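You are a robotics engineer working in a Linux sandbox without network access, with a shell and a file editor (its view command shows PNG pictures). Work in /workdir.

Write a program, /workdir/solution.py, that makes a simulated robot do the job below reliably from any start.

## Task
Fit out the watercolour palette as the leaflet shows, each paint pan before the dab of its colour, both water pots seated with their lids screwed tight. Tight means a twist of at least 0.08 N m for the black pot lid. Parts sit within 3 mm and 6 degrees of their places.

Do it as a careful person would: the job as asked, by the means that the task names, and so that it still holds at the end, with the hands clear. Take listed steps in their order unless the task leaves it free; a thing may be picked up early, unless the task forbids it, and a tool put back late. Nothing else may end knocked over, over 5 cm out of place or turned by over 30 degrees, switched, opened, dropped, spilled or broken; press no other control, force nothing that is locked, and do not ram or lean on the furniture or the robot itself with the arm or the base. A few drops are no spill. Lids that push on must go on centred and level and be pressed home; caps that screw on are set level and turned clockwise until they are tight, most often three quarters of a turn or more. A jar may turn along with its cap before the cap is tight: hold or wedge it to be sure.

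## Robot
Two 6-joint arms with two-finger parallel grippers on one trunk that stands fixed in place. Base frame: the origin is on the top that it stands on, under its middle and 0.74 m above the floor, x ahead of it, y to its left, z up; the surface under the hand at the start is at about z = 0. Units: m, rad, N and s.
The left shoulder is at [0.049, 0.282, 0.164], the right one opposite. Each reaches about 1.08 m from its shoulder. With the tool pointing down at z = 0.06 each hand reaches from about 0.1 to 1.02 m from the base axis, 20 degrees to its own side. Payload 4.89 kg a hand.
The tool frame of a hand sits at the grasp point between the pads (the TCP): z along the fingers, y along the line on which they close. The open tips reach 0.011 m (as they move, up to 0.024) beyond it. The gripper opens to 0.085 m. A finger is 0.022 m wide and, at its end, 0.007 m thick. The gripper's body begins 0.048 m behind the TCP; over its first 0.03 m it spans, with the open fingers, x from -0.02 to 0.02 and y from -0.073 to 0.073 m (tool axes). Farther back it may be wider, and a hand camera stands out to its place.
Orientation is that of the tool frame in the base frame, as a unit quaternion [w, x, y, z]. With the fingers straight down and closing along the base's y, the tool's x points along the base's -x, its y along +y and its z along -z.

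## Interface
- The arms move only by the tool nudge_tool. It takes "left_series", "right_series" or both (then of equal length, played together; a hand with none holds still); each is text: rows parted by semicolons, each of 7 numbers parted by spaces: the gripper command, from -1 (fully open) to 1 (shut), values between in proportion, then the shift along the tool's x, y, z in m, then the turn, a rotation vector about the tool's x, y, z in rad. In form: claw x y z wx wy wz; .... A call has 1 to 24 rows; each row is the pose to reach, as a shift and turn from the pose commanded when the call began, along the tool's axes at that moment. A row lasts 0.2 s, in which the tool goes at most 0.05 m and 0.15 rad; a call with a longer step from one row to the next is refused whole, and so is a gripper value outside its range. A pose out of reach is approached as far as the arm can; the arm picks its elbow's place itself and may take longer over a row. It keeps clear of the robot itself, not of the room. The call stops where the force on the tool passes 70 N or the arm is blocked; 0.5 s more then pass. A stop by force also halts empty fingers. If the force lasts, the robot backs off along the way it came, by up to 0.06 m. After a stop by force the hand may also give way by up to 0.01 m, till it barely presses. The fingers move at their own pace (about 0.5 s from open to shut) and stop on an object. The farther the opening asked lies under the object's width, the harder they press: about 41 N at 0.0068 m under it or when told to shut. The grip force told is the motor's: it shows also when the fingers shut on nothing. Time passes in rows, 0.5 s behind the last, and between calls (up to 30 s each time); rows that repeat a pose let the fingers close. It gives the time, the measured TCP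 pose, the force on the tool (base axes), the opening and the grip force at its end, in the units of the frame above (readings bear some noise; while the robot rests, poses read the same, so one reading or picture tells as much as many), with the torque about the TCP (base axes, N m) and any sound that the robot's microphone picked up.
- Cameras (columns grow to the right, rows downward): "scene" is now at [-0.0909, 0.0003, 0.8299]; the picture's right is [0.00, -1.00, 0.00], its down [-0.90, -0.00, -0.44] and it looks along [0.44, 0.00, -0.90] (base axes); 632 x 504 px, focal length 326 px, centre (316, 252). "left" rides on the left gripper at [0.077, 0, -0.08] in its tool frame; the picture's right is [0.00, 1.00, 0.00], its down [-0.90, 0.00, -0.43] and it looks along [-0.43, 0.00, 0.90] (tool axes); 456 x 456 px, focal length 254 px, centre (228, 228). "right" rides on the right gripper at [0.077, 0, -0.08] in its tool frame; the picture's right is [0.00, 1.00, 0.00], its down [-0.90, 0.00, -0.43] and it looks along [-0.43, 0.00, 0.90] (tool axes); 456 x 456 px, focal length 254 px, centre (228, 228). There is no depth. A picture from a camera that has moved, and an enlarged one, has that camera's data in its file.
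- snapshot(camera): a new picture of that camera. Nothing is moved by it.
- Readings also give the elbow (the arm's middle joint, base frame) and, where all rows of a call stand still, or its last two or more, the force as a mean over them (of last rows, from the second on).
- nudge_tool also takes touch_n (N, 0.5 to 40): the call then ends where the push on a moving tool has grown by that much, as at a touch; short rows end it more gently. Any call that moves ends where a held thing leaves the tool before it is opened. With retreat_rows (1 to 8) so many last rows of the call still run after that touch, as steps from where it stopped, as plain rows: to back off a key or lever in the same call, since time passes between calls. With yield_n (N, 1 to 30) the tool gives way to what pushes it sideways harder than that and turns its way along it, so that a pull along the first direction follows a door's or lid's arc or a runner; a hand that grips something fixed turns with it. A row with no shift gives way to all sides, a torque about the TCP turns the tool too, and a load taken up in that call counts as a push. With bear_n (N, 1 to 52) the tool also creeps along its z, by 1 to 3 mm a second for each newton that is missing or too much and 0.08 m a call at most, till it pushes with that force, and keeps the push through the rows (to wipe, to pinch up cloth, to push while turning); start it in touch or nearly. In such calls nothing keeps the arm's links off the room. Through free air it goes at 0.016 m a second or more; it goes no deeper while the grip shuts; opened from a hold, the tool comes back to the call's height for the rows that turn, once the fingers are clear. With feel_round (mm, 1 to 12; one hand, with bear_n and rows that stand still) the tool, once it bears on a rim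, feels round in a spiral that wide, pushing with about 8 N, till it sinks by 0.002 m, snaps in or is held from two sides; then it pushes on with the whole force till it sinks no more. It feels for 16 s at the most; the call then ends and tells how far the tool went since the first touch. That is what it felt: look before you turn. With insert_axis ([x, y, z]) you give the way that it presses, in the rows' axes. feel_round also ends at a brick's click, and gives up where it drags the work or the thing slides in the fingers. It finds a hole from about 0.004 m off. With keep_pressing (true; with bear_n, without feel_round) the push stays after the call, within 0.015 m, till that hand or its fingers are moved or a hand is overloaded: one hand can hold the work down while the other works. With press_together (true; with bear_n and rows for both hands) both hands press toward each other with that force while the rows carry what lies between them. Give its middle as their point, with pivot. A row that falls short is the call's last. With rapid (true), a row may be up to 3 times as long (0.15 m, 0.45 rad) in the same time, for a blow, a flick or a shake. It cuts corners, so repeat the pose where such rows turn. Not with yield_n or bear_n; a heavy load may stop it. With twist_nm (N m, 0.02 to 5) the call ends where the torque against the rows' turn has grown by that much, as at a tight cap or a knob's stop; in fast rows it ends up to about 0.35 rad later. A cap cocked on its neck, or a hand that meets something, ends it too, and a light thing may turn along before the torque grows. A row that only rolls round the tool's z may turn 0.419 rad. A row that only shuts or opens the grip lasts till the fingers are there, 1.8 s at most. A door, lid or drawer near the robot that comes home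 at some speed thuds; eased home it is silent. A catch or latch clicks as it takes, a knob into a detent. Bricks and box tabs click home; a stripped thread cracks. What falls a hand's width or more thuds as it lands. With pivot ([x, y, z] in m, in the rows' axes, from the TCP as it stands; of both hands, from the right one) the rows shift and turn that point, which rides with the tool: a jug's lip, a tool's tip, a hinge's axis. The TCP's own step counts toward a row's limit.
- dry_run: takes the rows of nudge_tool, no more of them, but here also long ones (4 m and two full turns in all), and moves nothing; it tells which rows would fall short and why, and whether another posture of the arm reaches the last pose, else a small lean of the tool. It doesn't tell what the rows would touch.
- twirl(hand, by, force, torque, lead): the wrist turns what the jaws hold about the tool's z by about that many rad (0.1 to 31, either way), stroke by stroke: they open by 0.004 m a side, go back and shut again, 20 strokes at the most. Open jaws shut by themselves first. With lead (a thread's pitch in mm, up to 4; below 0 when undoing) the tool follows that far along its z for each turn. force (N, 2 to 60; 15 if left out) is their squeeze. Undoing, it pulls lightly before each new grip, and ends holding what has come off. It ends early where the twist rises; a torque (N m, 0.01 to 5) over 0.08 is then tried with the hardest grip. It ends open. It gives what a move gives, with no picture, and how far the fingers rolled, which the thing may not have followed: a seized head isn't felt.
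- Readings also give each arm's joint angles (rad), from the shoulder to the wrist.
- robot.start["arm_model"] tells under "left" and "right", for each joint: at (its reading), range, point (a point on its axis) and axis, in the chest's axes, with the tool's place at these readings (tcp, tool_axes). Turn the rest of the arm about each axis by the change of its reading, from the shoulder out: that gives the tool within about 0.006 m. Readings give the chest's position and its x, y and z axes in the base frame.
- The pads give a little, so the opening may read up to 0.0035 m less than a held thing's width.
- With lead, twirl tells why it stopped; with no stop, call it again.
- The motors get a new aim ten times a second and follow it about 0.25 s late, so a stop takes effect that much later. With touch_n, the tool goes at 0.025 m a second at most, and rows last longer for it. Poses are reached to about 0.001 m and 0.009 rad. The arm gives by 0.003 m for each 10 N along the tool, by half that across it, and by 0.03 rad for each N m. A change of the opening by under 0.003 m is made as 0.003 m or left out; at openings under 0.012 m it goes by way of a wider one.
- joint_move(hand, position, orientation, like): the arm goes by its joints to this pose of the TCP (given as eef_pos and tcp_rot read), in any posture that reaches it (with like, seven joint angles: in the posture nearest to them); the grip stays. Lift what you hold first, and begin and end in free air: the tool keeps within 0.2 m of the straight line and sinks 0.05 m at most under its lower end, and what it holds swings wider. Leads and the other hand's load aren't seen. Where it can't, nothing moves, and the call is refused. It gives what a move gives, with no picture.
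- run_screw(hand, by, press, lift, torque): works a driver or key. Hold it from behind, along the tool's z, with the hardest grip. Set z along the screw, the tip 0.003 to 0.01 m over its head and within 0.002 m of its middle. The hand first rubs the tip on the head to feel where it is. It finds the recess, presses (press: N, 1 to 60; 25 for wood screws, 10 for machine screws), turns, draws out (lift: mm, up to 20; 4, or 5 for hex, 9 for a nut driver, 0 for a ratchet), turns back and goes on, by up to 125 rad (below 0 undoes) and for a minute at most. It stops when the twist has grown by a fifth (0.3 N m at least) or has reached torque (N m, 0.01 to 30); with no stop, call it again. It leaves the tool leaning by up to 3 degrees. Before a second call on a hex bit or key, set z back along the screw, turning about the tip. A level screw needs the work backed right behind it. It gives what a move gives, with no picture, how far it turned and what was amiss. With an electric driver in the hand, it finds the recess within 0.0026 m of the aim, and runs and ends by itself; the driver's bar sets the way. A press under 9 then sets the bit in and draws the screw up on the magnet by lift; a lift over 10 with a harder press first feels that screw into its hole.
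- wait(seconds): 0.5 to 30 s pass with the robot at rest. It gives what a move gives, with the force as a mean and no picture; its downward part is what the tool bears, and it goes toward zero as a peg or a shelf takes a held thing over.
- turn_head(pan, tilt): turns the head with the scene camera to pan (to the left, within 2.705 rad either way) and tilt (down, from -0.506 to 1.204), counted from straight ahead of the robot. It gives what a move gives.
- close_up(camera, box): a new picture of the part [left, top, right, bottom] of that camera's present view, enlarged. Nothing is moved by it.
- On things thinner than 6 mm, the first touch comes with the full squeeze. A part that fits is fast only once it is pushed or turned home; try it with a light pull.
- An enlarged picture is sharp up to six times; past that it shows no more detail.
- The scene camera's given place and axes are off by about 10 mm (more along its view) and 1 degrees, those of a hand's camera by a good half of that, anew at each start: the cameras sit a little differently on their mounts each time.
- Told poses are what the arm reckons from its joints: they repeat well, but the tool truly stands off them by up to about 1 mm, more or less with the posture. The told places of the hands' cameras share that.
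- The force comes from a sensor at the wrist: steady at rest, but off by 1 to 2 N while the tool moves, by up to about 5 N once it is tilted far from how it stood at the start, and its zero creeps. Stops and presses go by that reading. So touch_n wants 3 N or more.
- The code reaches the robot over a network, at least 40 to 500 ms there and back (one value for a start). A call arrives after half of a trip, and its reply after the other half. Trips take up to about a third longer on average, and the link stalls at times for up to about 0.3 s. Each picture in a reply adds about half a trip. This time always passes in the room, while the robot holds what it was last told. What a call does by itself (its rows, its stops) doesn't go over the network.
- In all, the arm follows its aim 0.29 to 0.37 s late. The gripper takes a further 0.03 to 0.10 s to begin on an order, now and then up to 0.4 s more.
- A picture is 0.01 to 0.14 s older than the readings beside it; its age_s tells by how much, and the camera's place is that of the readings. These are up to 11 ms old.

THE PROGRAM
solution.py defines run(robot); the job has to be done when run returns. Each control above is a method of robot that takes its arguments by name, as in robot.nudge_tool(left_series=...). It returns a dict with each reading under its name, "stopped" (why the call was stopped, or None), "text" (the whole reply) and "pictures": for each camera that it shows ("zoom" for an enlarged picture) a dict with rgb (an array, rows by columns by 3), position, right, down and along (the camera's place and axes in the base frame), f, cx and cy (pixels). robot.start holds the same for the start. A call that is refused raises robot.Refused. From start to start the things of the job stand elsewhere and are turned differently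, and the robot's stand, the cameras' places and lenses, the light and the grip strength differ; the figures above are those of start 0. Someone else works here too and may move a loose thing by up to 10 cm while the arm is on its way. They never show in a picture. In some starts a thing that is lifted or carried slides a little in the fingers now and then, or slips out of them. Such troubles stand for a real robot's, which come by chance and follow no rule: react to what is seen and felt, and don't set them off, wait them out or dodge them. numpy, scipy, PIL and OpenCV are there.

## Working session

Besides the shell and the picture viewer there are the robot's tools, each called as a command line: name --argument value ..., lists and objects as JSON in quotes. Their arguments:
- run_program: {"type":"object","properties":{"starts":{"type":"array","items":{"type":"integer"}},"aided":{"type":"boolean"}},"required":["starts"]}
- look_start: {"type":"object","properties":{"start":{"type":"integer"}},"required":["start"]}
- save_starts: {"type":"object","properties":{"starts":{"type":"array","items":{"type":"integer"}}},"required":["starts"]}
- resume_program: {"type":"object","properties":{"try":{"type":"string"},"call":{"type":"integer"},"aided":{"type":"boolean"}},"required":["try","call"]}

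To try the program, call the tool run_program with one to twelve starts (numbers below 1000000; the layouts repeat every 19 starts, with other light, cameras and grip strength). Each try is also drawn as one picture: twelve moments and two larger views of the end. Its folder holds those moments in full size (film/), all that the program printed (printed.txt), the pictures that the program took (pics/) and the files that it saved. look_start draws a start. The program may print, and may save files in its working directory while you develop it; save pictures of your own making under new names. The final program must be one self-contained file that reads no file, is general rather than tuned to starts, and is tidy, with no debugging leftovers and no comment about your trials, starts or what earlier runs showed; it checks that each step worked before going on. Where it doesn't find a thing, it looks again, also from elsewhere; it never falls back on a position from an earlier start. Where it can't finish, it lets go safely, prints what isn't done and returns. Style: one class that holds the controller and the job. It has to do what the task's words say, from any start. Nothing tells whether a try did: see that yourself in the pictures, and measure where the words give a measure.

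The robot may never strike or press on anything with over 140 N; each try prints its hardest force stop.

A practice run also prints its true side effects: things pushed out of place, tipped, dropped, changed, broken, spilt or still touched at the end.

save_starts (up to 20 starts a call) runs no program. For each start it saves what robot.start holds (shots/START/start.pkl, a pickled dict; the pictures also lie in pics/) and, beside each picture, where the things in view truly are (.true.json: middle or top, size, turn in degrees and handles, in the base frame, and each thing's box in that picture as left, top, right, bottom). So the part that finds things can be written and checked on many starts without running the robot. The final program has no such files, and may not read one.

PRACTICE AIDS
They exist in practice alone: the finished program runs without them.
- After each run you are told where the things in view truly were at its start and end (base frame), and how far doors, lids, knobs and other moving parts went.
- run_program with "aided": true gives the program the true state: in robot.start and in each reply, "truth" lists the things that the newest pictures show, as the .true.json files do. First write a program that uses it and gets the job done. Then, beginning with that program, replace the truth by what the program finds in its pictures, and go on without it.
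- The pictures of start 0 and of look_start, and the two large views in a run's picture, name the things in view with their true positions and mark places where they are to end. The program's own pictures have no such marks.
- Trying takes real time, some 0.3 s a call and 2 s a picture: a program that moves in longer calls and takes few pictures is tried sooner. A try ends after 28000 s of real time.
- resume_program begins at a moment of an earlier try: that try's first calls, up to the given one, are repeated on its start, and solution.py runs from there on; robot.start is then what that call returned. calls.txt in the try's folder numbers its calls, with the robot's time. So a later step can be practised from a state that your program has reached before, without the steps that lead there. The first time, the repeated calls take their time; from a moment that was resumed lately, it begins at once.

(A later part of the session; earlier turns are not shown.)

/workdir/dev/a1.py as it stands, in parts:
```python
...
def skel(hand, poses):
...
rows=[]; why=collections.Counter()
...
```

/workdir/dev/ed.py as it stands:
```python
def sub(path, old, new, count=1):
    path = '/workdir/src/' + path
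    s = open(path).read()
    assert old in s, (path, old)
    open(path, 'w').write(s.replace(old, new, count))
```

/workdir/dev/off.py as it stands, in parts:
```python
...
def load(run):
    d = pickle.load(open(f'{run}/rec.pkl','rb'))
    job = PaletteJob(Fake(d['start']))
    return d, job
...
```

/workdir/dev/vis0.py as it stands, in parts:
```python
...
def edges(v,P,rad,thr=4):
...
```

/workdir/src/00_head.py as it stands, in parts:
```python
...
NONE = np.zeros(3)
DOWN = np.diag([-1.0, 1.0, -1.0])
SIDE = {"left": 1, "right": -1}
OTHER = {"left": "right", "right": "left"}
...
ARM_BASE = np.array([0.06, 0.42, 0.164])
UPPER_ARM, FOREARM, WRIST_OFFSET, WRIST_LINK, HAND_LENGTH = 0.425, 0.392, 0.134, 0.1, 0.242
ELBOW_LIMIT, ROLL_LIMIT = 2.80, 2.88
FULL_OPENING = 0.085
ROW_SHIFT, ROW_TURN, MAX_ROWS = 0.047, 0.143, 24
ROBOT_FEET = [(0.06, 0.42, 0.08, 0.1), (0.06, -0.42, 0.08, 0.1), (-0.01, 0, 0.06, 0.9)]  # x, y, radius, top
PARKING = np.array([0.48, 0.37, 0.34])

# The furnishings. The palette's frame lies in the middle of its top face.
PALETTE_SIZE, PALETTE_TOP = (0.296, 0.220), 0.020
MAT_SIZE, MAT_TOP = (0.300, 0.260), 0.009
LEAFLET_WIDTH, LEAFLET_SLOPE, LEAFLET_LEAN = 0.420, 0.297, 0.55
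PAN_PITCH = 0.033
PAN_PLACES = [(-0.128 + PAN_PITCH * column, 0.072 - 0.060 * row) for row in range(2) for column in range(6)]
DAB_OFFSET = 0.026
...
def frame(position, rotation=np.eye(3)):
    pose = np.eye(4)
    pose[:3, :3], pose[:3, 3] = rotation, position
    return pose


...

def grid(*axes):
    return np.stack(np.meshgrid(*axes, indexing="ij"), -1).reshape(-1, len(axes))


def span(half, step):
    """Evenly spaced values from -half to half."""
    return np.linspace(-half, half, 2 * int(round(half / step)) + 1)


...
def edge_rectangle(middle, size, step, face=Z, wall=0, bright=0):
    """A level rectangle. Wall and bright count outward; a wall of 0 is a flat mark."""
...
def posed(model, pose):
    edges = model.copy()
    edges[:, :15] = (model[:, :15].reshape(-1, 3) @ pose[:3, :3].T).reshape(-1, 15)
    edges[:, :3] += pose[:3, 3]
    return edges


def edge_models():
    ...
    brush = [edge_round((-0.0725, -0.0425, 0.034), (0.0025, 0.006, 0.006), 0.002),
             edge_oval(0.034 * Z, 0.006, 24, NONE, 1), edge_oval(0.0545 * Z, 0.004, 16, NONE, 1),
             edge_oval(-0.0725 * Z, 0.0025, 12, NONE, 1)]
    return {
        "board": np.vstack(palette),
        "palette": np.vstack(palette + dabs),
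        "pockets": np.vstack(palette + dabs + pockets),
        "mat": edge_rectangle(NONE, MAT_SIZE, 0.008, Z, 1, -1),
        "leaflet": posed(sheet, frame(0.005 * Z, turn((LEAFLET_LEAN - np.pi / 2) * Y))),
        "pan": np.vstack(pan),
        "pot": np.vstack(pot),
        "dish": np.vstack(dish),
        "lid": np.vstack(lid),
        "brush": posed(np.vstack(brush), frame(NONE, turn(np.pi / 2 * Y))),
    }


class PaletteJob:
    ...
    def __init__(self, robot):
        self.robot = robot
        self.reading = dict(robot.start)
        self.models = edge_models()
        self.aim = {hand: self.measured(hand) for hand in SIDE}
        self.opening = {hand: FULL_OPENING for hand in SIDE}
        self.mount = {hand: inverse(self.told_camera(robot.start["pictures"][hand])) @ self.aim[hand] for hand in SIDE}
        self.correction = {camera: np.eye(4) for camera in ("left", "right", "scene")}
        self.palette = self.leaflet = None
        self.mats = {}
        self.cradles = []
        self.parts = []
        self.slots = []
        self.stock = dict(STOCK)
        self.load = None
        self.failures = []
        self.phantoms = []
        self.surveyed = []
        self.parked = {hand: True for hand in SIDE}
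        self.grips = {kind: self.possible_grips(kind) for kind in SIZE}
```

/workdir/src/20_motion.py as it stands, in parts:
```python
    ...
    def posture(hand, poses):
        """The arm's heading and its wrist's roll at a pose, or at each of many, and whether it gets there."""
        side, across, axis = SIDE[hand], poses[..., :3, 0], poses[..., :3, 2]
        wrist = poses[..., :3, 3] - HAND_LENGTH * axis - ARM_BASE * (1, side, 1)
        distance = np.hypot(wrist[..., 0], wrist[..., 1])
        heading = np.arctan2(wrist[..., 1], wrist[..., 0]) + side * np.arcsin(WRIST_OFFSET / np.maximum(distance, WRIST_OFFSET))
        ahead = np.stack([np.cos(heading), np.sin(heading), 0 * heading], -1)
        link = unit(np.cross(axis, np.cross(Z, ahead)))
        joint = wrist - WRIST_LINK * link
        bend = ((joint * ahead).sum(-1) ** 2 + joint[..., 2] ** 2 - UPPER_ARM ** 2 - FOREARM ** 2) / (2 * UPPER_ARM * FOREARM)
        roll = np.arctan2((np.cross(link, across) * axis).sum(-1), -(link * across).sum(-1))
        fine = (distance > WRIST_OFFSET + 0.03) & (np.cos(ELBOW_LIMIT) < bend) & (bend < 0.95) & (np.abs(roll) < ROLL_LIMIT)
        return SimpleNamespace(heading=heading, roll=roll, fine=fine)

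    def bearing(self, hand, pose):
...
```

```bash
cd /workdir; cat dev/a1.py; echo -----; cat dev/a3.py; echo -----; cat dev/p1.py; echo -----; cat dev/w1.py dev/w2.py; echo ----; cat dev/off.py
```

```text
exec(open('/workdir/dev/off.py').read())
import re, collections
D=pickle.load(open('/workdir/runs/015_start0/dry.pkl','rb'))
def skel(hand, poses):
    side, across, axis = SIDE[hand], poses[..., :3, 0], poses[..., :3, 2]
    base=ARM_BASE * (1, side, 1)
    wrist = poses[..., :3, 3] - HAND_LENGTH * axis - base
    distance = np.hypot(wrist[..., 0], wrist[..., 1])
    heading = np.arctan2(wrist[..., 1], wrist[..., 0]) + side * np.arcsin(WRIST_OFFSET / np.maximum(distance, WRIST_OFFSET))
    ahead = np.stack([np.cos(heading), np.sin(heading), 0 * heading], -1)
    inner = side*np.cross(ahead, Z)
    link = unit(np.cross(axis, np.cross(Z, ahead)))
    joint = wrist - WRIST_LINK * link
    r=(joint*ahead).sum(-1); z=joint[...,2]
    bend = np.arccos(np.clip((r ** 2 + z ** 2 - UPPER_ARM ** 2 - FOREARM ** 2) / (2 * UPPER_ARM * FOREARM),-1,1))
    lift=np.arctan2(r,z)-np.arctan2(FOREARM*np.sin(bend),UPPER_ARM+FOREARM*np.cos(bend))
    up=np.sin(lift)[...,None]*ahead+np.cos(lift)[...,None]*Z
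    roll = np.arctan2((np.cross(link, across) * axis).sum(-1), -(link * across).sum(-1))
    return SimpleNamespace(base=base,heading=heading,ahead=ahead,inner=inner,link=link,joint=joint+base,wrist=wrist+base,bend=bend,lift=lift,up=up,roll=roll,distance=distance,axis=axis)
def seg(p,a,b):
    t=np.clip(((p-a)*(b-a)).sum(-1)/((b-a)**2).sum(-1),0,1); return np.linalg.norm(p-a-t[...,None]*(b-a),axis=-1)
def segseg(a,b,c,d):
    return np.min([seg(a+t*(b-a),c,d) for t in np.linspace(0,1,13)],axis=0)
def caps(hand,poses):
    S=skel(hand,poses); b=S.base; E=b+0.425*S.up; W1=S.joint-0.134*S.inner
    fixed=dict(col=(b-0.1*Z,b+0.02*Z,0.06),sh=(b+0.038*S.inner,b+0.158*S.inner,0.06),ua=(b+0.138*S.inner,b+0.138*S.inner+0.4*S.up,0.05),
       fa=(E+0.007*S.inner,W1+0.007*S.inner,0.038))
    mov=dict(fa=fixed['fa'],w1=(W1-0.013*S.inner,W1+0.127*S.inner,0.04),w2=(S.joint-0.01*S.link,S.joint+0.11*S.link,0.04),w3=(S.wrist-0.02*S.axis,S.wrist+0.06*S.axis,0.04))
    return S,fixed,mov
rows=[]; why=collections.Counter()
for hand,op,P,text in D:
    m=re.search(r'\(row (\d+): ([^;]*);',text)
    k=int(m[1])-1 if m else None; why[(m and m[2], k is not None and k<3)]+=1
    rows.append((hand,op,P,k,m and m[2]))
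if __name__=='__main__':
    print(why)
    for hand,op,P,k,w in rows[:60]:
        if k is None or k<3: continue
        S,F,M=caps(hand,P[k-1:k+1])
        d={f'{a}-{b}':(segseg(*M[a][:2],*F[b][:2])-M[a][2]-F[b][2]) for a in M for b in F if not(a=='fa' and b in('fa','ua')) and not (b=='fa' and a in ('w1','w2'))}
        b=min(d,key=lambda q:d[q][1])
        print(w[:34],P[k][:3,3].round(3),'bend',S.bend.round(2),'roll',S.roll.round(2),'dist',S.distance.round(3),b,d[b].round(3))
-----
import sys; sys.argv=sys.argv[:1]; exec(open('/workdir/dev/a2.py').read())
G,B=prep([e for e in good if nearmast(e)]),prep([e for e in bad if nearmast(e)])
names='x0 x1 mr pr ph px'.split(); x0=np.array([0.0,-0.06,0.03,0.05,0.01,0.0])
def f(x,Q,detail=False):
    op,P,S,F,M,d=Q; p=dict(zip(names,x)); o=np.zeros(len(op)); d=dict(d); F=dict(F); z=F['col'][0]*0
    F['mast']=(z+(p['x0'],0,0),z+(p['x1'],0,0.8),p['mr']); F['plate']=(z+(p['px'],0,-0.2),z+(p['px'],0,p['ph']),p['pr'])
    M=dict(M); M['ua']=F['ua']
    for a in M: d[a+'-mast']=segseg(*M[a][:2],*F['mast'][:2])-M[a][2]-p['mr']
    sph=dict(cam=(np.c_[o+.072,o,o-.1065],.01),body=(np.c_[o,o,o-.088],.0426),b2=(np.c_[o,o,o-0.14],0.04))
    for s in (1,-1):
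        sph[f'fin{s}']=(np.c_[o,s*(op/2+.002),o+.0257],-.015); sph[f'kn{s}']=(np.c_[o,s*(.06+(op-0.085)*.27),o-.062],.006)
        sph[f'mid{s}']=(np.c_[o,s*(op/2+.008),o],-.0025)
    for a,(c,r) in sph.items():
        w=np.einsum('nij,nj->ni',P[:,:3,:3],c)+P[:,:3,3]
        for n,(u,v,rr) in F.items(): d[f'{a}-{n}']=seg(w,u,v)-r-rr
    A=np.array(list(d.values()))-0.035
    return (A.min(0),np.array(list(d))[A.argmin(0)]) if detail else A.min(0)
def res(x): return np.r_[np.minimum(f(x,G),0)/0.002,np.maximum(f(x,B),0)/0.002,(x-x0)/0.03]
r=least_squares(res,x0,x_scale=0.01,loss='soft_l1',max_nfev=60)
print({k:float(v) for k,v in zip(names,r.x.round(4))})
g,gn=f(r.x,G,1); b,bn=f(r.x,B,1)
print(len(g),'good pct',np.percentile(g,[0,1,5,50]).round(4),'bad',np.percentile(b,[50,90,95,99,100]).round(4))
print({str(k):v for k,v in collections.Counter(bn).items()})
for i in np.argsort(-b)[:8]: print(bn[i],b[i].round(3),B[0][i],B[1][i][:3,3].round(3),B[1][i][:3,2].round(2),B[1][i][:3,0].round(2),B[2].bend[i].round(2),B[2].roll[i].round(2),B[2].distance[i].round(3))
for hand,op,P,k,w in rows:
    if w and 'other arm' in w and k>2: print(hand,P[k][:3,3],P[k][:3,2])
-----
# offline: plan the whole job on surveyed layouts
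exec(open('/workdir/dev/off.py').read())
names='yellow orange red pink purple blue teal green beige brown grey black'.split()
for s in map(int, sys.argv[1:]):
    d, job = load(RUNS[s]); r = pickle.load(open(f'/tmp/found{s}.pkl','rb'))
    job.palette, job.leaflet, job.mats = d['palette'], d['leaflet'], r['mats']
    job.make_slots([]); job.parts = r['found']['left'] + r['found']['right']
    job.cradles = [job.levelled(p.pose, MAT_TOP) for p in job.parts if p.kind=='brush']
    for p in job.parts:
        if p.pose[2,2] < 0.7: p.tint = None
        if p.kind=="brush": p.pose = job.aligned("brush", p.pose, job.levelled(p.pose,0))
    line = f'{s}:'; t0=time.time()
    for k, slot in enumerate(job.slots):
        part = [p for p in job.parts if p.name.startswith(names[k])][0] if k<12 else job.part_for(slot)
        for tries in range(4):
            m = job.plan(part, slot)
            if not m: line += f' [{slot.name} NONE {part.pose[:3,3]}]'; break
            lean = lambda T: np.degrees(angle_between(-T[:3, 2], Z))
            if not m.slot or m.cost > 1.6 or lean(m.goal @ m.grip) > 8: line += f" [{slot.name} {m.hand[0]} c{m.cost:.1f} w{m.width*1000:.0f} lean {lean(part.pose @ m.grip):.0f}/{lean(m.goal @ m.grip):.0f}{'' if m.slot else ' STAGE tilt %.0f' % np.degrees(angle_between(m.goal[:3,2],Z))}]"
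            part.pose = job.come_to_rest(part.kind, m.goal)
            if part.kind=='pan': part.tint = np.ones(3)
            if m.slot: break
        part.pose = job.place_of(slot); slot.part = part
    print(line, f'{time.time()-t0:.0f}s', flush=True)
-----
exec(open('/workdir/dev/off.py').read())
def whole(s):
    d, job = load(RUNS[s]); job.palette, job.mats, job.leaflet, job.correction = d['palette'], d['mats'], d['leaflet'], d['correction']
    p=[f for f in sorted(glob.glob(RUNS[s]+'/pics/*scene.png'))][1]
    return job, job.make_view('scene', [[pic(p)]])
if __name__=='__main__':
    ims=[]
    for s in (15,0,13,18):
        job,v=whole(s)
        xs=np.arange(1.0,-0.3,-0.0025); ys=np.arange(0.9,-0.9,-0.0025)
        pts=grid(xs,ys,[0]).reshape(len(xs),len(ys),3)
        im=np.clip(sample(v.image,job.project(v,pts)),0,255).astype(np.uint8)
        for x in np.arange(-0.2,1.0,0.2): cv2.putText(im,f'{x:.1f}',(0,int((1-x)/0.0025)),0,0.4,(255,255,0)); im[int((1-x)/0.0025),::6]=(255,255,0)
        for y in np.arange(-0.8,0.9,0.2): cv2.putText(im,f'{y:.1f}',(int((0.9-y)/0.0025),12),0,0.4,(255,255,0)); im[::6,int((0.9-y)/0.0025)]=(255,255,0)
        ims.append(im)
    show(np.vstack([np.hstack(ims[i:i+2]) for i in (0,2)]))
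__name__='x'; exec(open('/workdir/dev/w1.py').read())
np.set_printoptions(precision=3)
for s in range(19):
    job,v=whole(s); t=time.time()
    job.models['table']=edge_rectangle(NONE,(0.85,1.235),0.02)
    pose,score=job.find_flat('table',np.array([0.33,0.03,0]),(0.1,0.15),span(0.1,0.02),[v])
    out=[]
    for a,b,k in (((0.425,-.6,0),(0.425,.6,0),0),((-.425,-.6175,0),(.425,-.6175,0),1),((-0.425,-.6,0),(-0.425,.6,0),0),((-.425,.6175,0),(.425,.6175,0),1)):
        m=edge_line(a,b,0.01,Z,Z); lee=[1e-5]*6; lee[k]=1
        q=job.fit(m,pose,[v],(0.012,0.008,0.005,0.003),lee); out.append((q-pose)[k,3])
    v.pose=v.told; raw,sc2=job.find_flat('table',np.array([0.33,0.03,0]),(0.1,0.15),span(0.1,0.02),[v])
    print(s,pose[:2,3],round(np.degrees(np.arctan2(pose[1,0],pose[0,0])),1),round(score,2),'far',round(pose[0,3]+.425,3),'right',round(pose[1,3]-.6175,3),np.array(out),'raw',(raw-pose)[:2,3],round(sc2,2),round(time.time()-t,1))
----
"""offline helpers: build the class from src, load recorded runs"""
import glob, json, pickle, os, sys, time
import numpy as np, cv2
from PIL import Image
np.set_printoptions(suppress=True, precision=4, linewidth=200)
_src = ''.join(open(f).read() for f in sorted(glob.glob('/workdir/src/*.py')))
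open('/tmp/sol_off.py','w').write(_src)
exec(compile(_src, '/tmp/sol_off.py', 'exec'), globals())
class Fake:
    class Refused(Exception): pass
    def __init__(s, start): s.start = start
def load(run):
    d = pickle.load(open(f'{run}/rec.pkl','rb'))
    job = PaletteJob(Fake(d['start']))
    return d, job
def pic(path):
    j = json.load(open(path.replace('.png','.json')))
    j['rgb'] = np.array(Image.open(path).convert('RGB'))
    return j
def draw(job, view, items, scale=1):
    im = np.clip(view.image,0,255).astype(np.uint8).copy()
    if scale != 1: im = cv2.resize(im, None, fx=scale, fy=scale, interpolation=cv2.INTER_CUBIC)
    for model, pose, col in items:
        e, px, al = job.edges_in_sight(view, posed(model, pose))
        for p in px: cv2.circle(im, tuple(((p+0.5)*scale-0.5).round().astype(int).tolist()), 1, col, -1)
    return im
def show(im, path='/tmp/v.png'):
    Image.fromarray(im).save(path)
RUNS = {s: (glob.glob(f'/workdir/runs/010_start{s}') or glob.glob(f'/workdir/runs/009_start{s}') or glob.glob(f'/workdir/runs/008_start{s}'))[0] for s in range(19)}
def truth_of(d):
    out = []
    for r in [d['start']] + [r for _,_,r in d['log'] if isinstance(r, dict)]:
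        for t in r.get('truth', []):
            if ('board' in t['name'] or 'leaflet' in t['name']): continue
            if not any(o['name']==t['name'] and np.linalg.norm(np.subtract(o['centre'], t['centre']))<0.01 for o in out): out.append(t)
    return out
def survey(s):
    d, job = load(RUNS[s])
    job.palette, job.mats, job.leaflet, job.correction = d['palette'], d['mats'], d['leaflet'], d['correction']
    views = {}
    for hand in SIDE:
        views[hand] = []
        for v in d['views'][hand]:
            v = dict(v); im = cv2.imdecode(v.pop('rgb'), 1).astype(np.float32)
            n = im.shape[0]//2
            def jj(a, b, ax):
                g = np.median((a.take(-3, ax)+1)/(b.take(2, ax)+1)); m=(1+g)/2
                return np.concatenate([a/m, b*g/m], ax).astype(np.float32)
            im = jj(jj(im[:n,:n], im[:n,n:], 1), jj(im[n:,:n], im[n:,n:], 1), 0)
            view = SimpleNamespace(**v, image=im, fields={}, clear=np.ones(im.shape[:2], np.float32))
            views[hand].append(job.hide_fingers(view))
    return job, views, truth_of(d)
def dbg_views(run):
    d, job = load(run); out=[]
    for v in d['dbg']:
        v = dict(v); im = cv2.imdecode(v.pop('rgb'), 1).astype(np.float32); cl = cv2.imdecode(v.pop('clear'), 0).astype(np.float32)
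        out.append(SimpleNamespace(**v, image=im, clear=cl, fields={}))
    for k in ('mats','palette','leaflet','correction'): setattr(job, k, d.get(k))
    return d, job, out
def sheet(ims, cols, size=456):
    ims=[cv2.resize(im,(size,size),interpolation=cv2.INTER_AREA) for im in ims]
    while len(ims)%cols: ims.append(ims[0]*0)
    show(np.vstack([np.hstack(ims[i:i+cols]) for i in range(0,len(ims),cols)]))
```

```bash
cd /workdir; cat dev/h1.py; echo ----; cat dev/s10.py; echo ----; cat dev/v.py; echo ----; cat dev/q3.py; ls runs | tail -12; ls /tmp/found*.pkl | head -30; grep -o '"truth".*' /dev/null; sed -n 1,60p runs/014_start0/printed.txt | cut -c1-170
```

```text
exec(open('/workdir/dev/off.py').read())
np.set_printoptions(precision=1)
KEY={'pan':'pan','pot':'water pot','dish':'dish','brush':'brush','lid':'lid'}
def true_near(r,kind,pos):
    c=[t for t in r.get('truth',[]) if KEY[kind] in t['name'] and np.linalg.norm(np.subtract(t['centre'],pos))<0.03]
    return min(c,key=lambda t:np.linalg.norm(np.subtract(t['centre'],pos))) if c else None
if __name__=='__main__':
  for run in sys.argv[1:]:
    d,job,vs=dbg_views('runs/'+run); print('==',run); prev=None
    for v in vs:
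        if v.tag not in('held','again'): continue
        kind,pose=v.items[0]; t=true_near(d['log'][v.call-1][2],kind,pose[:3,3])
        if t is None: continue
        tp=np.array(t['centre'])
        if v.tag=='again': prev=(tp,pose,v.call); continue
        # tool pose when fingers closed
        g=[r for n,kw,r in d['log'][prev[2]:v.call] if n=='nudge_tool' and 'touch_n' in kw]
        if not g: continue
        r=g[0]; h=v.camera; w,x,y,z=r[h+'_tcp_rot']; T=frame(r[h+'_eef_pos'],Rotation.from_quat([x,y,z,w]).as_matrix())
        at_grasp=carry(inverse(T),prev[0]); now=carry(inverse(v.tool),tp); est=carry(inverse(v.tool),pose[:3,3])
        print(v.call,kind,'again err',(prev[1][:3,3]-prev[0])@T[:3,:3]*1000,'slide',(now-at_grasp)*1000,'held err',(est-now)*1000)
----
exec(open('/workdir/dev/off.py').read())
T,D = pickle.load(open('/tmp/TD.pkl','rb'))
names=list(D); D={n:np.exp(D[n]) for n in D}
sets=[]
for s in range(19):
    g=[p for p in pickle.load(open(f'/tmp/found{s}.pkl','rb'))['found']['left'] if p.tint is not None and p.name!='?' and p.pose[2,2]>0.7]
    idx=[names.index(p.name.split()[0]) for p in g]
    sets.append((f's{s}',idx,np.array([p.tint for p in g]),np.array([D[names[i]][s] for i in idx])))
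# close-up tints of run 014
for s in (0,1,3,5,13,15):
    d,job,vs=dbg_views(f'runs/014_start{s}'); got={}
    for v in vs:
        if v.tag=='again' and v.items[0][0]=='pan' and v.items[0][1][2,2]>0.7:
            pose=v.items[0][1]; c=[t for t in d['log'][v.call-1][2].get('truth',[]) if 'pan' in t['name'] and np.linalg.norm(t['centre']-pose[:3,3])<0.01]
            t=job.pan_tint(pose,[v])
            if c and t is not None: got.setdefault(names.index(c[0]['name'].split()[0]),[]).append(t)
    idx=sorted(got); order='yellow orange red pink purple blue teal green beige brown grey black'.split()
    dab=np.array([d['slots'][order.index(names[i])].tint for i in idx])
    for k in (0,-1): sets.append((f'c{s}_{k}',idx,np.array([got[i][k] for i in idx]),dab))
    for i in idx:
        for t in got[i]:
            if t.max()>1.25 or t.min()>0.75: print(s,names[i],t)
for pw in (1,0.7,0.5):
 for w in (0,0.5,0.7,0.8):
  f=lambda x:(x/np.maximum(x.max(1,keepdims=True),1))**pw
  bad=0; margins=[]; nn=0
  for tag,idx,t,d in sets:
    e=f(t)[:,None]-f(d)[None]; C=((e-w*e.mean(2,keepdims=True))**2).sum(2)
    r,c=linear_sum_assignment(C); bad+=(r!=c).sum(); nn+=(C.argmin(1)!=np.arange(len(t))).sum()
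    M=C+C.T-np.diag(C)[:,None]-np.diag(C)[None]+np.eye(len(t))*9
    i,j=np.unravel_index(M.argmin(),M.shape); margins.append((round(float(M.min()),3),tag,names[idx[i]],names[idx[j]]))
  print(pw,w,bad,nn,sorted(margins)[:4])
----
# usage: v.py run cols size [call numbers or tags]
exec(open('/workdir/dev/off.py').read())
d, job, vs = dbg_views(sys.argv[1]); sel=sys.argv[4:]
ims=[]
for v in vs:
    if not sel or str(v.call) in sel or v.tag in sel:
        im = draw(job, v, [(job.models[k][::2], p, (0,255,0)) for k,p in v.items or []])
        im[(v.clear<0.5)&((np.indices(v.clear.shape).sum(0)%8)==0)] = (255,0,255)
        cv2.putText(im, f'{v.call} {v.tag}', (5,20), 0, 0.7, (255,255,0), 2); ims.append(im)
sheet(ims, int(sys.argv[2]), int(sys.argv[3]))
----
import pickle,sys,numpy as np
d=pickle.load(open(f'runs/{sys.argv[1]}/rec.pkl','rb'))
for a in sys.argv[2:]:
    n,kw,r=d['log'][int(a)-1]
    h='left' if 'left_series' in kw else 'right'
    rows=kw.get(h+'_series','').split(';')
    print('--',a,n,{k:v for k,v in kw.items() if 'series' not in k},len(rows),rows[-1])
    if isinstance(r,str): print(r); continue
    print('  ',r.get('t'),[l for l in r['text'].split('\n') if not any(l.startswith(p) for p in ('left_','right_','chest','head','t:'))][:4])
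    if h+'_eef_pos' in r: print('  ',r[h+'_eef_pos'],r[h+'_force'],r[h+'_gripper_width'],r[h+'_joint angles'])
010_start9
011_start0
011_start4
012_start0
013_start0
014_start0
014_start1
014_start13
014_start15
014_start3
014_start5
015_start0
/tmp/found0.pkl
/tmp/found1.pkl
/tmp/found10.pkl
/tmp/found11.pkl
/tmp/found12.pkl
/tmp/found13.pkl
/tmp/found14.pkl
/tmp/found15.pkl
/tmp/found16.pkl
/tmp/found17.pkl
/tmp/found18.pkl
/tmp/found2.pkl
/tmp/found3.pkl
/tmp/found4.pkl
/tmp/found5.pkl
/tmp/found6.pkl
/tmp/found7.pkl
/tmp/found8.pkl
/tmp/found9.pkl
    7 #5 find_palette 0.92
   30 #21 calibrate left 4
   51 #40 calibrate right 4
   66 #61 STOCK [ 0.35 -0.33  0.01] r0.22 views 3 cpu 11 gone [] new 7 [] missing {'pan': 12, 'dish': 1}
   92 #84 STOCK [0.34 0.3  0.01] r0.22 views 3 cpu 6 gone [] new 12 ['pan@[193 437  15] tilt 28 ag 0.98 ev 0.40', 'pan@[512 404  10] tilt 90 ag 0.87 ev 0.19'] missing {'d
   92 #84 PLAN paint pan 1 try 1 pan@[512 404  10] tilt 90 left cost 1.43 w 0.032 lean 60/13 STAGE [0.52 0.4  0.01] tilt 17
  105 #88   again ag 0.99 d[-0.16  0.2  -0.13] r[ 0.1 -0.2  0.2]
  116 #95   held ag [0.89 0.9  0.89 0.88] d[-1.58 -0.01  1.09] r[-0.1  0.5 -0.1]
  122 #98   press d[-0.39 -0.19 -1.54] r[ 0.2 -0.2 -0. ] F [0.1 0.5 1.1] calls 3
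  126 #102   again ag 0.97 d[-1.9  -0.07 -0.22] r[-0.   0.1 -0.2]
  126 #102 PLAN paint pan 1 try 2 pan@[353 373  16] tilt 1 left cost 0.91 w 0.032 lean 1/0 
  131 #106   again ag 0.94 d[ 0.39  0.97 -0.41] r[-0.   0.3 -0.1]
  141 #113   held ag [0.67 0.73 0.75 0.67] d[-1.34 -0.1   2.11] r[-0.  -0.  -0.1]
  141 #114   palette ag 0.89 n 438 d[-0.92  0.97  0.  ] r[0. 0. 0.]
  148 #118   press FAILED d[ 0.5  -0.36  2.26] r[-0.2 -0.   0.2] F [ 1.2 -0.6  0.6] calls 4
  150 #119 PLAN paint pan 1 try 3 pan@[353 374  16] tilt 1 left cost 0.01 w 0.032 lean 1/0 
  152 #123   held ag [0.65 0.66 0.6  0.64] d[-0.03  0.05  0.17] r[-0.2  0.2  0.1]
  152 #124   palette ag 0.88 n 442 d[ 0.22 -0.2   0.  ] r[ 0.  0. -0.]
  158 #127   press d[ 0.81  0.04 -1.8 ] r[ 0.  -0.6  0. ] F [2.8 0.1 0.7] calls 3
  162 #131   again ag 0.99 d[-0.52 -0.   -0.17] r[-0.   0.5 -0.1]
  162 #131 PLAN paint pan 2 try 1 pan@[454 185  17] tilt 0 left cost 0.91 w 0.032 lean 0/0 
  166 #135   again ag 0.95 d[ 0.21  0.75 -0.4 ] r[-0.2  0.3  0.3]
  176 #142   held ag [0.69 0.58 0.58 0.6 ] d[-0.48 -0.16  0.73] r[ 0.  -0.4 -0.3]
  176 #143   palette ag 0.84 n 458 d[-0.06  0.08  0.  ] r[ 0.  0. -0.]
  182 #146   press d[ 0.4  -0.33 -0.67] r[ 0.1 -0.1 -0.2] F [-0.5  0.2  1.3] calls 3
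  186 #150   again ag 0.99 d[-0.29  0.02 -0.3 ] r[-0.1  0.5 -0.4]
  186 #150 PLAN paint pan 3 try 1 pan@[280 208  17] tilt 0 left cost 0.91 w 0.032 lean 0/0 
  190 #154   again ag 0.95 d[ 0.36  0.62 -0.49] r[-0.   0.1  0.2]
  200 #161   held ag [0.75 0.78 0.62 0.67] d[-0.46 -0.12  1.2 ] r[-0.1  0.2 -0.1]
  200 #162   palette ag 0.83 n 448 d[-0.08 -0.02  0.  ] r[0. 0. 0.]
  206 #165   press d[ 0.6  -0.02 -0.83] r[0.2 0.  0.3] F [ 1.2 -1.   1.4] calls 3
  210 #169   again ag 0.99 d[-0.43  0.33 -0.32] r[-0.   0.6  0.1]
  210 #169 PLAN paint pan 4 try 1 pan@[425 275  17] tilt 0 left cost 0.91 w 0.032 lean 0/0 
  214 #173   again ag 0.93 d[ 0.09  0.62 -0.2 ] r[-0.3  0.8 -0.1]
  225 #180   held ag [0.77 0.75 0.76 0.73] d[-1.07 -0.06  1.47] r[ 0.   0.  -0.2]
  225 #181   palette ag 0.76 n 396 d[-0.07  0.01  0.  ] r[ 0.   0.  -0.1]
  230 #184   press d[ 1.11  0.18 -1.5 ] r[-0.2 -0.1  0.2] F [ 0.1 -0.3  0.8] calls 3
  234 #188   again ag 0.99 d[-0.28  0.41 -0.27] r[-0.   0.5  0.1]
  234 #188 PLAN paint pan 5 try 1 pan@[245 386  16] tilt 1 left cost 1.24 w 0.032 lean 10/10 
  241 #193   again ag 0.94 d[ 0.7   0.49 -0.37] r[ 0.1  0.3 -0.3]
  251 #200   held ag [0.85 0.79 0.71 0.79] d[-0.47  0.03  0.4 ] r[-0.5  0.3  0.6]
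  251 #201   palette ag 0.84 n 365 d[ 0.04 -0.04  0.  ] r[0. 0. 0.]
  257 #204   press d[ 0.43  0.27 -0.95] r[-0.2 -0.1 -0. ] F [ 0.8 -0.6  1.3] calls 3
  261 #208   again ag 0.99 d[-0.29  0.35 -0.34] r[-0.1  0.4 -0.2]
  261 #208 PLAN paint pan 6 try 1 pan@[330 220  17] tilt 0 left cost 0.92 w 0.032 lean 0/0 
  265 #212   again ag 0.95 d[ 0.45  0.92 -0.44] r[-0.3  0.5 -0.3]
  275 #219   held ag [0.85 0.85 0.85 0.84] d[-0.89 -0.07  1.33] r[ 0.1 -0.4 -0.2]
  275 #220   palette ag 0.77 n 361 d[ 0.28 -0.02  0.  ] r[ 0.  0. -0.]
  282 #224   press d[ 0.52 -0.53  1.73] r[-0.4  0.  -0. ] F [0.4 0.  0.7] calls 4
  286 #228   again ag 0.99 d[-0.28  0.39 -0.26] r[-0.1  0.4  0.1]
  286 #228 PLAN paint pan 7 try 1 pan@[390 203  17] tilt 0 left cost 0.91 w 0.032 lean 0/0 
  290 #232   again ag 0.95 d[ 0.27  0.77 -0.33] r[-0.3  0.3 -0.2]
  300 #239   held ag [0.75 0.75 0.71 0.75] d[-1.63 -0.02  1.89] r[-0.  -0.1 -0.1]
  300 #240   palette ag 0.93 n 316 d[-0.19  0.07  0.  ] r[0. 0. 0.]
  306 #243   press d[ 0.64 -0.22 -1.42] r[ 0.3 -0.3  0.1] F [0.7 0.  1.4] calls 3
  310 #247   again ag 0.99 d[-0.44  0.37 -0.23] r[-0.1  0.3  0. ]
  310 #247 PLAN paint pan 8 try 1 pan@[193 221  17] tilt 0 left cost 0.90 w 0.032 lean 0/0 
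  315 #251   again ag 0.96 d[ 0.6   0.39 -0.42] r[ 0.  -0.   0.3]
  324 #258   held ag [0.72 0.73 0.74 0.7 ] d[-0.51 -0.07  1.23] r[-0.  -0.4 -0.1]
  324 #259   palette ag 0.91 n 349 d[-0.22 -0.22  0.  ] r[0. 0. 0.]
```

```bash
cd /workdir; cat dev/a2.py; cat dev/x3.py | head -60
```

```text
__name__='x'; exec(open('/workdir/dev/a1.py').read())
good=[];bad=[]
for hand,op,P,k,w in rows:
    if k is not None and k<4: continue
    m = (lambda T: T) if hand=='left' else (lambda T: np.diag([1,-1,1,1])@T@np.diag([1,-1,1,1]))
    P=np.array([m(T) for T in P]); j=-1 if k is None else k
    if skel('left',P[j]).distance<0.2: continue
    if k is None: good.append((op,P[-1])); continue
    good.append((op,P[k-1]))
    if 'body' in w: bad.append((op,P[k]))
def prep(L):
    op=np.array([o for o,_ in L]); P=np.array([p for _,p in L]); S,F,M=caps('left',P)
    b=np.broadcast_to(S.base,S.up.shape)
    F={k:(np.broadcast_to(v[0],b.shape),np.broadcast_to(v[1],b.shape),v[2]) for k,v in F.items()}
    d={f'{a}-{c}':(segseg(*M[a][:2],*F[c][:2])-M[a][2]-F[c][2]) for a in M for c in F if not(a=='fa' and c in('fa','ua')) and not (c=='fa' and a in ('w1','w2'))}
    return op,P,S,F,M,d
nearmast=lambda e: abs(e[1][1,3])<0.13 and np.hypot(*e[1][:2,3])<0.27 and abs(np.arctan2(e[1][1,3],e[1][0,3]))<0.91
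if len(sys.argv)>1:
  G,B=prep([e for e in good if not nearmast(e)]),prep([e for e in bad if not nearmast(e)])
  names='cx cy cz cr bz br fy fz fr ky kz kr ko baser baseh my mz mr'.split()
  x0=np.array([0.065,0.0,-0.1,0.03,-0.09,0.04,0.0,0.01,0.005,0.036,-0.058,0.03,0.3,0.07,0.045,0.01,-0.025,0.015])
  def f(x,Q,detail=False):
    op,P,S,F,M,d=Q; p=dict(zip(names,x)); o=np.zeros(len(op)); d=dict(d); F=dict(F)
    b=F['col'][0]*(1,1,0)
    F['base']=(b-0.1*Z,b+p['baseh']*Z,p['baser'])
    sph=dict(cam=(np.c_[o+p['cx'],o,o+p['cz']],p['cr']),body=(np.c_[o,o,o+p['bz']],p['br']),b2=(np.c_[o,o,o-0.14],0.04))
    for s in (1,-1):
        sph[f'fin{s}']=(np.c_[o,s*(op/2+p['fy']),o+p['fz']],p['fr']); sph[f'kn{s}']=(np.c_[o,s*(p['ky']+(op-0.085)*p['ko']),o+p['kz']],p['kr'])
        sph[f'mid{s}']=(np.c_[o,s*(op/2+p['my']),o+p['mz']],p['mr'])
    for a,(c,r) in sph.items():
        w=np.einsum('nij,nj->ni',P[:,:3,:3],c)+P[:,:3,3]
        for n,(u,v,rr) in F.items(): d[f'{a}-{n}']=seg(w,u,v)-r-rr
    A=np.array(list(d.values()))-0.035
    return (A.min(0),np.array(list(d))[A.argmin(0)]) if detail else A.min(0)
  def res(x): return np.r_[np.minimum(f(x,G),0)/0.002,np.maximum(f(x,B),0)/0.002,(x-x0)/np.where(np.array(names)=='ko',0.5,0.02)]
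  r=least_squares(res,x0,x_scale=0.01,loss='soft_l1',max_nfev=60)
  print({k:float(v) for k,v in zip(names,r.x.round(4))})
  g,gn=f(r.x,G,1); b,bn=f(r.x,B,1)
  print(len(g),'good pct',np.percentile(g,[0,1,5,50]).round(4),'bad',np.percentile(b,[50,90,95,99,100]).round(4))
  print({str(k):v for k,v in collections.Counter(bn).items()})
  print('over-cautious',{str(k):v for k,v in collections.Counter(gn[g<-0.004]).items()})
  for i in np.argsort(-b)[:10]: print(bn[i],b[i].round(3),B[0][i],B[1][i][:3,3].round(3),B[1][i][:3,2].round(2),B[1][i][:3,0].round(2),B[2].bend[i].round(2),B[2].roll[i].round(2),B[2].distance[i].round(3))

import re as _re, pickle as _pk
def run(robot):
    job = PaletteJob(robot); job.clear_the_view()
    rng = np.random.default_rng(1); out = []
    for hand, opening, count in (('left', 0.041, 700), ('left', 0.085, 250), ('right', 0.06, 250)):
        job.set_fingers(hand, opening); side = SIDE[hand]; k = 0
        while k < count:
            kind = rng.random()
            lean = rng.uniform(0, 1.1) * rng.random() ** 0.5; way = rng.uniform(-np.pi, np.pi)
            R = turn(lean * np.array([np.cos(way), np.sin(way), 0])) @ turn(rng.uniform(-np.pi, np.pi) * Z) @ DOWN
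            z = rng.uniform(0.01, 0.1) if rng.random() < 0.75 else rng.uniform(0.1, 0.35)
            if kind < 0.8:
                d = side * rng.uniform(-1.2, 0.7); centre = ARM_BASE * (1, side, 0)
            else:
                d = rng.uniform(-0.9, 0.9); centre = np.zeros(3)
            out_dir = np.array([np.cos(d), np.sin(d), 0])
            radii = np.linspace(0.34, 0.06, 21) if kind < 0.8 else np.linspace(0.26, 0.02, 21)
            poses = np.array([frame(centre + r * out_dir + z * Z, R) for r in radii])
            P = job.posture(hand, poses)
            if not P.fine[:3].all(): continue
            first = job.glide(hand, job.aim[hand], poses[0]); n = len(first)
            rows = [first[n // 3], first[2 * n // 3]] + list(poses)
            try:
                text = robot.dry_run(**job.series(hand, rows, opening))['text']
            except robot.Refused as e:
                continue
            out.append((hand, opening, np.array(rows), text)); k += 1
    _pk.dump(out, open('dry.pkl', 'wb')); print(len(out))
```

```bash
cd /workdir; cp -r src /tmp/src_014; cat > /tmp/e1.py <<'EOF'
exec(open('/workdir/dev/ed.py').read())
sub('00_head.py', '''ROBOT_FEET = [(0.06, 0.42, 0.08, 0.1), (0.06, -0.42, 0.08, 0.1), (-0.01, 0, 0.06, 0.9)]  # x, y, radius, top
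PARKING = np.array([0.48, 0.37, 0.34])

# The furnishings. The palette's frame lies in the middle of its top face.
''', '''ROBOT_FEET = [(0.06, 0.42, 0.08, 0.1), (0.06, -0.42, 0.08, 0.1), (-0.01, 0, 0.06, 0.9)]  # x, y, radius, top
MAST = [((0, 0, 0), (-0.09, 0, 0.8), 0.02), ((-0.01, 0, 0), (-0.01, 0, 0.035), 0.045)]  # two ends and a radius
SELF_MARGIN, WALL_MARGIN = 0.035, 0.012
PARKING = {"left": np.array([0.50, 0.40, 0.40]), "right": np.array([0.55, -0.30, 0.42])}
ROOMY_SPOT = np.array([0.38, 0.28, 0])

# The furnishings. The palette's frame lies in the middle of its top face. Walls rise at the table's far and right edges.
TABLE_SIZE, WALL_SIDES = (0.850, 1.238), (X, -Y)
''')
sub('00_head.py', '''        "leaflet": posed(''', '''        "table": edge_rectangle(NONE, TABLE_SIZE, 0.02),
        "leaflet": posed(''')
sub('00_head.py', '''        self.mats = {}
''', '''        self.mats = {}
        self.walls = []
''')
sub('20_motion.py', '''        """The arm's heading and its wrist's roll at a pose, or at each of many, and whether it gets there."""''',
 '''        """How the arm stands at a pose, or at each of many, and whether it gets there. Its joints count from its base."""''')
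sub('20_motion.py', '''        bend = ((joint * ahead).sum(-1) ** 2 + joint[..., 2] ** 2 - UPPER_ARM ** 2 - FOREARM ** 2) / (2 * UPPER_ARM * FOREARM)
        roll = np.arctan2((np.cross(link, across) * axis).sum(-1), -(link * across).sum(-1))
        fine = (distance > WRIST_OFFSET + 0.03) & (np.cos(ELBOW_LIMIT) < bend) & (bend < 0.95) & (np.abs(roll) < ROLL_LIMIT)
        return SimpleNamespace(heading=heading, roll=roll, fine=fine)
''', '''        out, up = (joint * ahead).sum(-1), joint[..., 2]
        bend = np.arccos(np.clip((out ** 2 + up ** 2 - UPPER_ARM ** 2 - FOREARM ** 2) / (2 * UPPER_ARM * FOREARM), -1, 1))
        lean = (np.arctan2(out, up) - np.arctan2(FOREARM * np.sin(bend), UPPER_ARM + FOREARM * np.cos(bend)))[..., None]
        roll = np.arctan2((np.cross(link, across) * axis).sum(-1), -(link * across).sum(-1))
        fine = (distance > WRIST_OFFSET + 0.03) & (0.32 < bend) & (bend < ELBOW_LIMIT) & (np.abs(roll) < ROLL_LIMIT)
        return SimpleNamespace(heading=heading, roll=roll, fine=fine, inward=side * np.cross(ahead, Z), joint=joint, wrist=wrist,
                               elbow=UPPER_ARM * (np.sin(lean) * ahead + np.cos(lean) * Z))

    def limbs(self, hand, poses, opening):
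        """The rods that make up an arm from its foot to its finger tips, each as two ends and a radius."""
        arm, base = self.posture(hand, poses), ARM_BASE * (1, SIDE[hand], 1)
        inward, elbow, joint = arm.inward, arm.elbow, arm.joint
        links = [(-0.164 * Z, -0.125 * Z, 0.0755), (-0.1 * Z, 0.02 * Z, 0.06), (0.038 * inward, 0.158 * inward, 0.06),
                 (0.138 * inward, 0.138 * inward + 0.94 * elbow, 0.05), (elbow + 0.027 * inward, elbow + 0.147 * inward, 0.055),
                 (elbow + 0.007 * inward, joint - 0.127 * inward, 0.038), (joint - 0.147 * inward, joint - 0.007 * inward, 0.04),
                 (joint, arm.wrist, 0.04)]
        crossbars = [(0.072, 0, -0.106, 0.01), (0, 0.037 + 0.27 * opening, -0.062, 0.006),
                     (0, opening / 2 + 0.008, 0, -0.002), (0, opening / 2 + 0.002, 0.026, -0.015)]
        gripper = [(-0.26 * Z, -0.088 * Z, 0.042)] + [((x, -y, z), (x, y, z), radius) for x, y, z, radius in crossbars]
        return ([(base + start, base + end, radius) for start, end, radius in links]
                + [(poses[..., :3, :] @ np.r_[start, 1], poses[..., :3, :] @ np.r_[end, 1], radius) for start, end, radius in gripper])

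    def elbow_room(self, hand, poses, opening):
        """For each pose, the arm's spare room toward itself, the mast, the other arm where it is parked, and the walls."""
        own = self.limbs(hand, poses, opening)
        rods = own + MAST + self.limbs(OTHER[hand], frame(PARKING[OTHER[hand]], DOWN), FULL_OPENING)
        starts, ends = (np.stack(np.broadcast_arrays(*(rod[k] for rod in rods)), 1).astype(np.float32) for k in (0, 1))
        radii, spans = np.float32([rod[2] for rod in rods]), ends - starts
        room = np.full(len(poses), np.inf)
        for index in range(3, len(own)):
            apart = np.r_[:min(index - 2, 6), len(own):len(rods)]
            points = starts[:, [index]] + np.float32(span(0.5, 0.25) + 0.5)[:, None] * spans[:, [index]]
            gaps = rod_distances(points, starts[:, apart], spans[:, apart]) - radii[apart] - SELF_MARGIN
            walls = [(wall.level - points @ wall.outward).min(1) for wall in self.walls]
            room = np.minimum(room, np.min([gaps.min((1, 2))] + walls, axis=0) - radii[index])
        return room
''')
sub('00_head.py', '''def grid(*axes):''', '''def rod_distances(points, starts, spans):
    """For each of many cases, the distances from some points to some straight lines between two ends."""
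    lengths = (spans ** 2).sum(2)[:, None] + 1e-9
    along = points @ spans.transpose(0, 2, 1) - (starts * spans).sum(2)[:, None]
    direct = (points ** 2).sum(2)[..., None] - 2 * points @ starts.transpose(0, 2, 1) + (starts ** 2).sum(2)[:, None]
    share = np.clip(along / lengths, 0, 1)
    return np.sqrt(np.maximum(direct - share * (2 * along - share * lengths), 0))


def grid(*axes):''')
EOF
python /tmp/e1.py; cat > dev/a4.py <<'EOF'
__name__='x'; exec(open('/workdir/dev/a1.py').read())
d,job=load('runs/014_start0')
PARKING['left'][:]=(0.48,0.37,0.34); PARKING['right'][:]=(0.48,-0.37,0.34)
G=[];B=[]
for hand,op,P,k,w in rows:
    if k is not None and k<4: continue
    r=job.elbow_room(hand,P,op); S=skel(hand,P); fine=job.posture(hand,P).fine
    j=len(P)-1 if k is None else k-1
    G.append(r[2:j+1].min())
    if k is not None and fine[k]: B.append((r[k],w,S.distance[k],P[k][:3,3],S.bend[k],S.lift[k],S.wrist[k][2]))
print('good',np.percentile(G,[0,1,5,25,50])); print('bad',np.percentile([b[0] for b in B],[50,75,90,95,99,100]),len(B))
for b in sorted(B,key=lambda b:-b[0])[:40]: print(round(b[0],3),b[1][:45],round(b[2],3),b[3].round(2),round(b[4],2),round(b[5],2),round(b[6],2))
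P=np.tile(rows[0][2],(130,1,1)); t=time.time(); job.elbow_room('left',P,0.04); print(len(P),time.time()-t)
t=time.time(); job.elbow_room('left',P[:5],0.04); print(time.time()-t)
EOF
export OMP_NUM_THREADS=1 OPENBLAS_NUM_THREADS=1; python dev/a4.py
```

```text
good [-0.1027 -0.0791 -0.0455 -0.0043  0.0055]
bad [-0.0068 -0.0021  0.0008  0.0021  0.005   0.0081] 819
0.008 the arm would meet the robot's body 0.274 [ 0.36 -0.41  0.01] 2.8 0.27 0.21
0.006 the arm would meet the robot's body 0.27 [0.37 0.37 0.02] 2.8 0.15 0.23
0.006 the arm would meet the robot's body 0.27 [0.36 0.52 0.02] 2.8 0.15 0.23
0.006 the arm would meet the robot's body 0.261 [ 0.24 -0.37  0.1 ] 2.56 -0.55 0.32
0.006 the arm would meet the robot's body 0.256 [0.15 0.33 0.07] 2.68 -0.43 0.26
0.005 the arm would meet the robot's body 0.25 [ 0.19 -0.4   0.09] 2.61 -0.57 0.3
0.005 the arm would meet the robot's body 0.29 [0.23 0.45 0.06] 2.57 -0.3 0.26
0.005 the arm would meet the robot's body 0.264 [0.34 0.28 0.05] 2.79 0.01 0.26
0.005 the arm would meet the robot's body 0.237 [0.23 0.4  0.04] 2.73 -0.55 0.27
0.005 the arm would meet the robot's body 0.295 [0.14 0.34 0.07] 2.58 -0.17 0.22
0.005 the arm would meet the robot's body 0.274 [0.14 0.33 0.04] 2.69 -0.13 0.2
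0.005 the arm would meet the robot's body 0.256 [0.25 0.47 0.04] 2.78 -0.26 0.25
0.005 the arm would meet the robot's body 0.308 [0.17 0.35 0.03] 2.57 -0.04 0.2
0.004 the arm would meet the robot's body 0.2 [0.23 0.31 0.08] 2.74 -0.88 0.32
0.004 the arm would meet the robot's body 0.309 [ 0.18 -0.47  0.04] 2.58 -0.02 0.19
0.004 the arm would meet the robot's body 0.188 [0.21 0.29 0.09] 2.75 -0.98 0.33
0.004 the arm would meet the robot's body 0.267 [0.31 0.33 0.06] 2.67 -0.29 0.23
0.004 the arm would meet the robot's body 0.252 [0.28 0.37 0.05] 2.68 -0.45 0.26
0.004 the arm would meet the robot's body 0.324 [0.21 0.34 0.1 ] 2.44 -0.14 0.24
0.004 the arm would meet the robot's body 0.178 [ 0.17 -0.27  0.16] 2.58 -1.07 0.4
0.004 the arm would meet the robot's body 0.257 [0.29 0.53 0.01] 2.78 -0.25 0.25
0.004 the arm would meet the robot's body 0.248 [0.19 0.39 0.07] 2.65 -0.52 0.28
0.004 the arm would meet the robot's body 0.253 [0.31 0.27 0.02] 2.79 -0.12 0.19
0.003 the arm would meet the robot's body 0.262 [ 0.37 -0.48  0.01] 2.79 -0.14 0.22
0.003 the arm would meet the robot's body 0.253 [0.26 0.26 0.02] 2.78 -0.3 0.26
0.003 the arm would meet the robot's body 0.294 [0.19 0.45 0.04] 2.6 -0.14 0.21
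0.003 the arm would meet the robot's body 0.239 [0.26 0.5  0.08] 2.65 -0.65 0.32
0.003 the arm would meet the robot's body 0.247 [0.31 0.48 0.03] 2.78 -0.37 0.27
0.003 the arm would meet the robot's body 0.257 [0.19 0.17 0.02] 2.79 -0.24 0.25
0.003 the arm would meet the robot's body 0.27 [0.26 0.35 0.09] 2.57 -0.45 0.29
0.003 the arm would meet the robot's body 0.253 [ 0.18 -0.42  0.01] 2.74 -0.22 0.2
0.003 the arm would meet the robot's body 0.256 [ 0.31 -0.51  0.02] 2.79 -0.25 0.26
0.003 the arm would meet the robot's body 0.261 [ 0.21 -0.31  0.02] 2.7 0.04 0.14
0.002 the arm would meet the robot's body 0.282 [ 0.19 -0.39  0.03] 2.65 -0.19 0.22
0.002 the arm would meet the robot's body 0.219 [0.27 0.4  0.07] 2.74 -0.72 0.31
0.002 the arm would meet the robot's body 0.265 [0.25 0.41 0.07] 2.61 -0.47 0.29
0.002 the arm would meet the robot's body 0.195 [0.26 0.4  0.07] 2.77 -0.9 0.32
0.002 the arm would meet the robot's body 0.292 [0.19 0.44 0.06] 2.57 -0.2 0.23
0.002 the arm would meet the robot's body 0.23 [0.15 0.24 0.05] 2.75 -0.61 0.29
0.002 the arm would meet the robot's body 0.218 [0.31 0.56 0.07] 2.77 -0.68 0.29
2990 0.14751911163330078
0.002281665802001953
```

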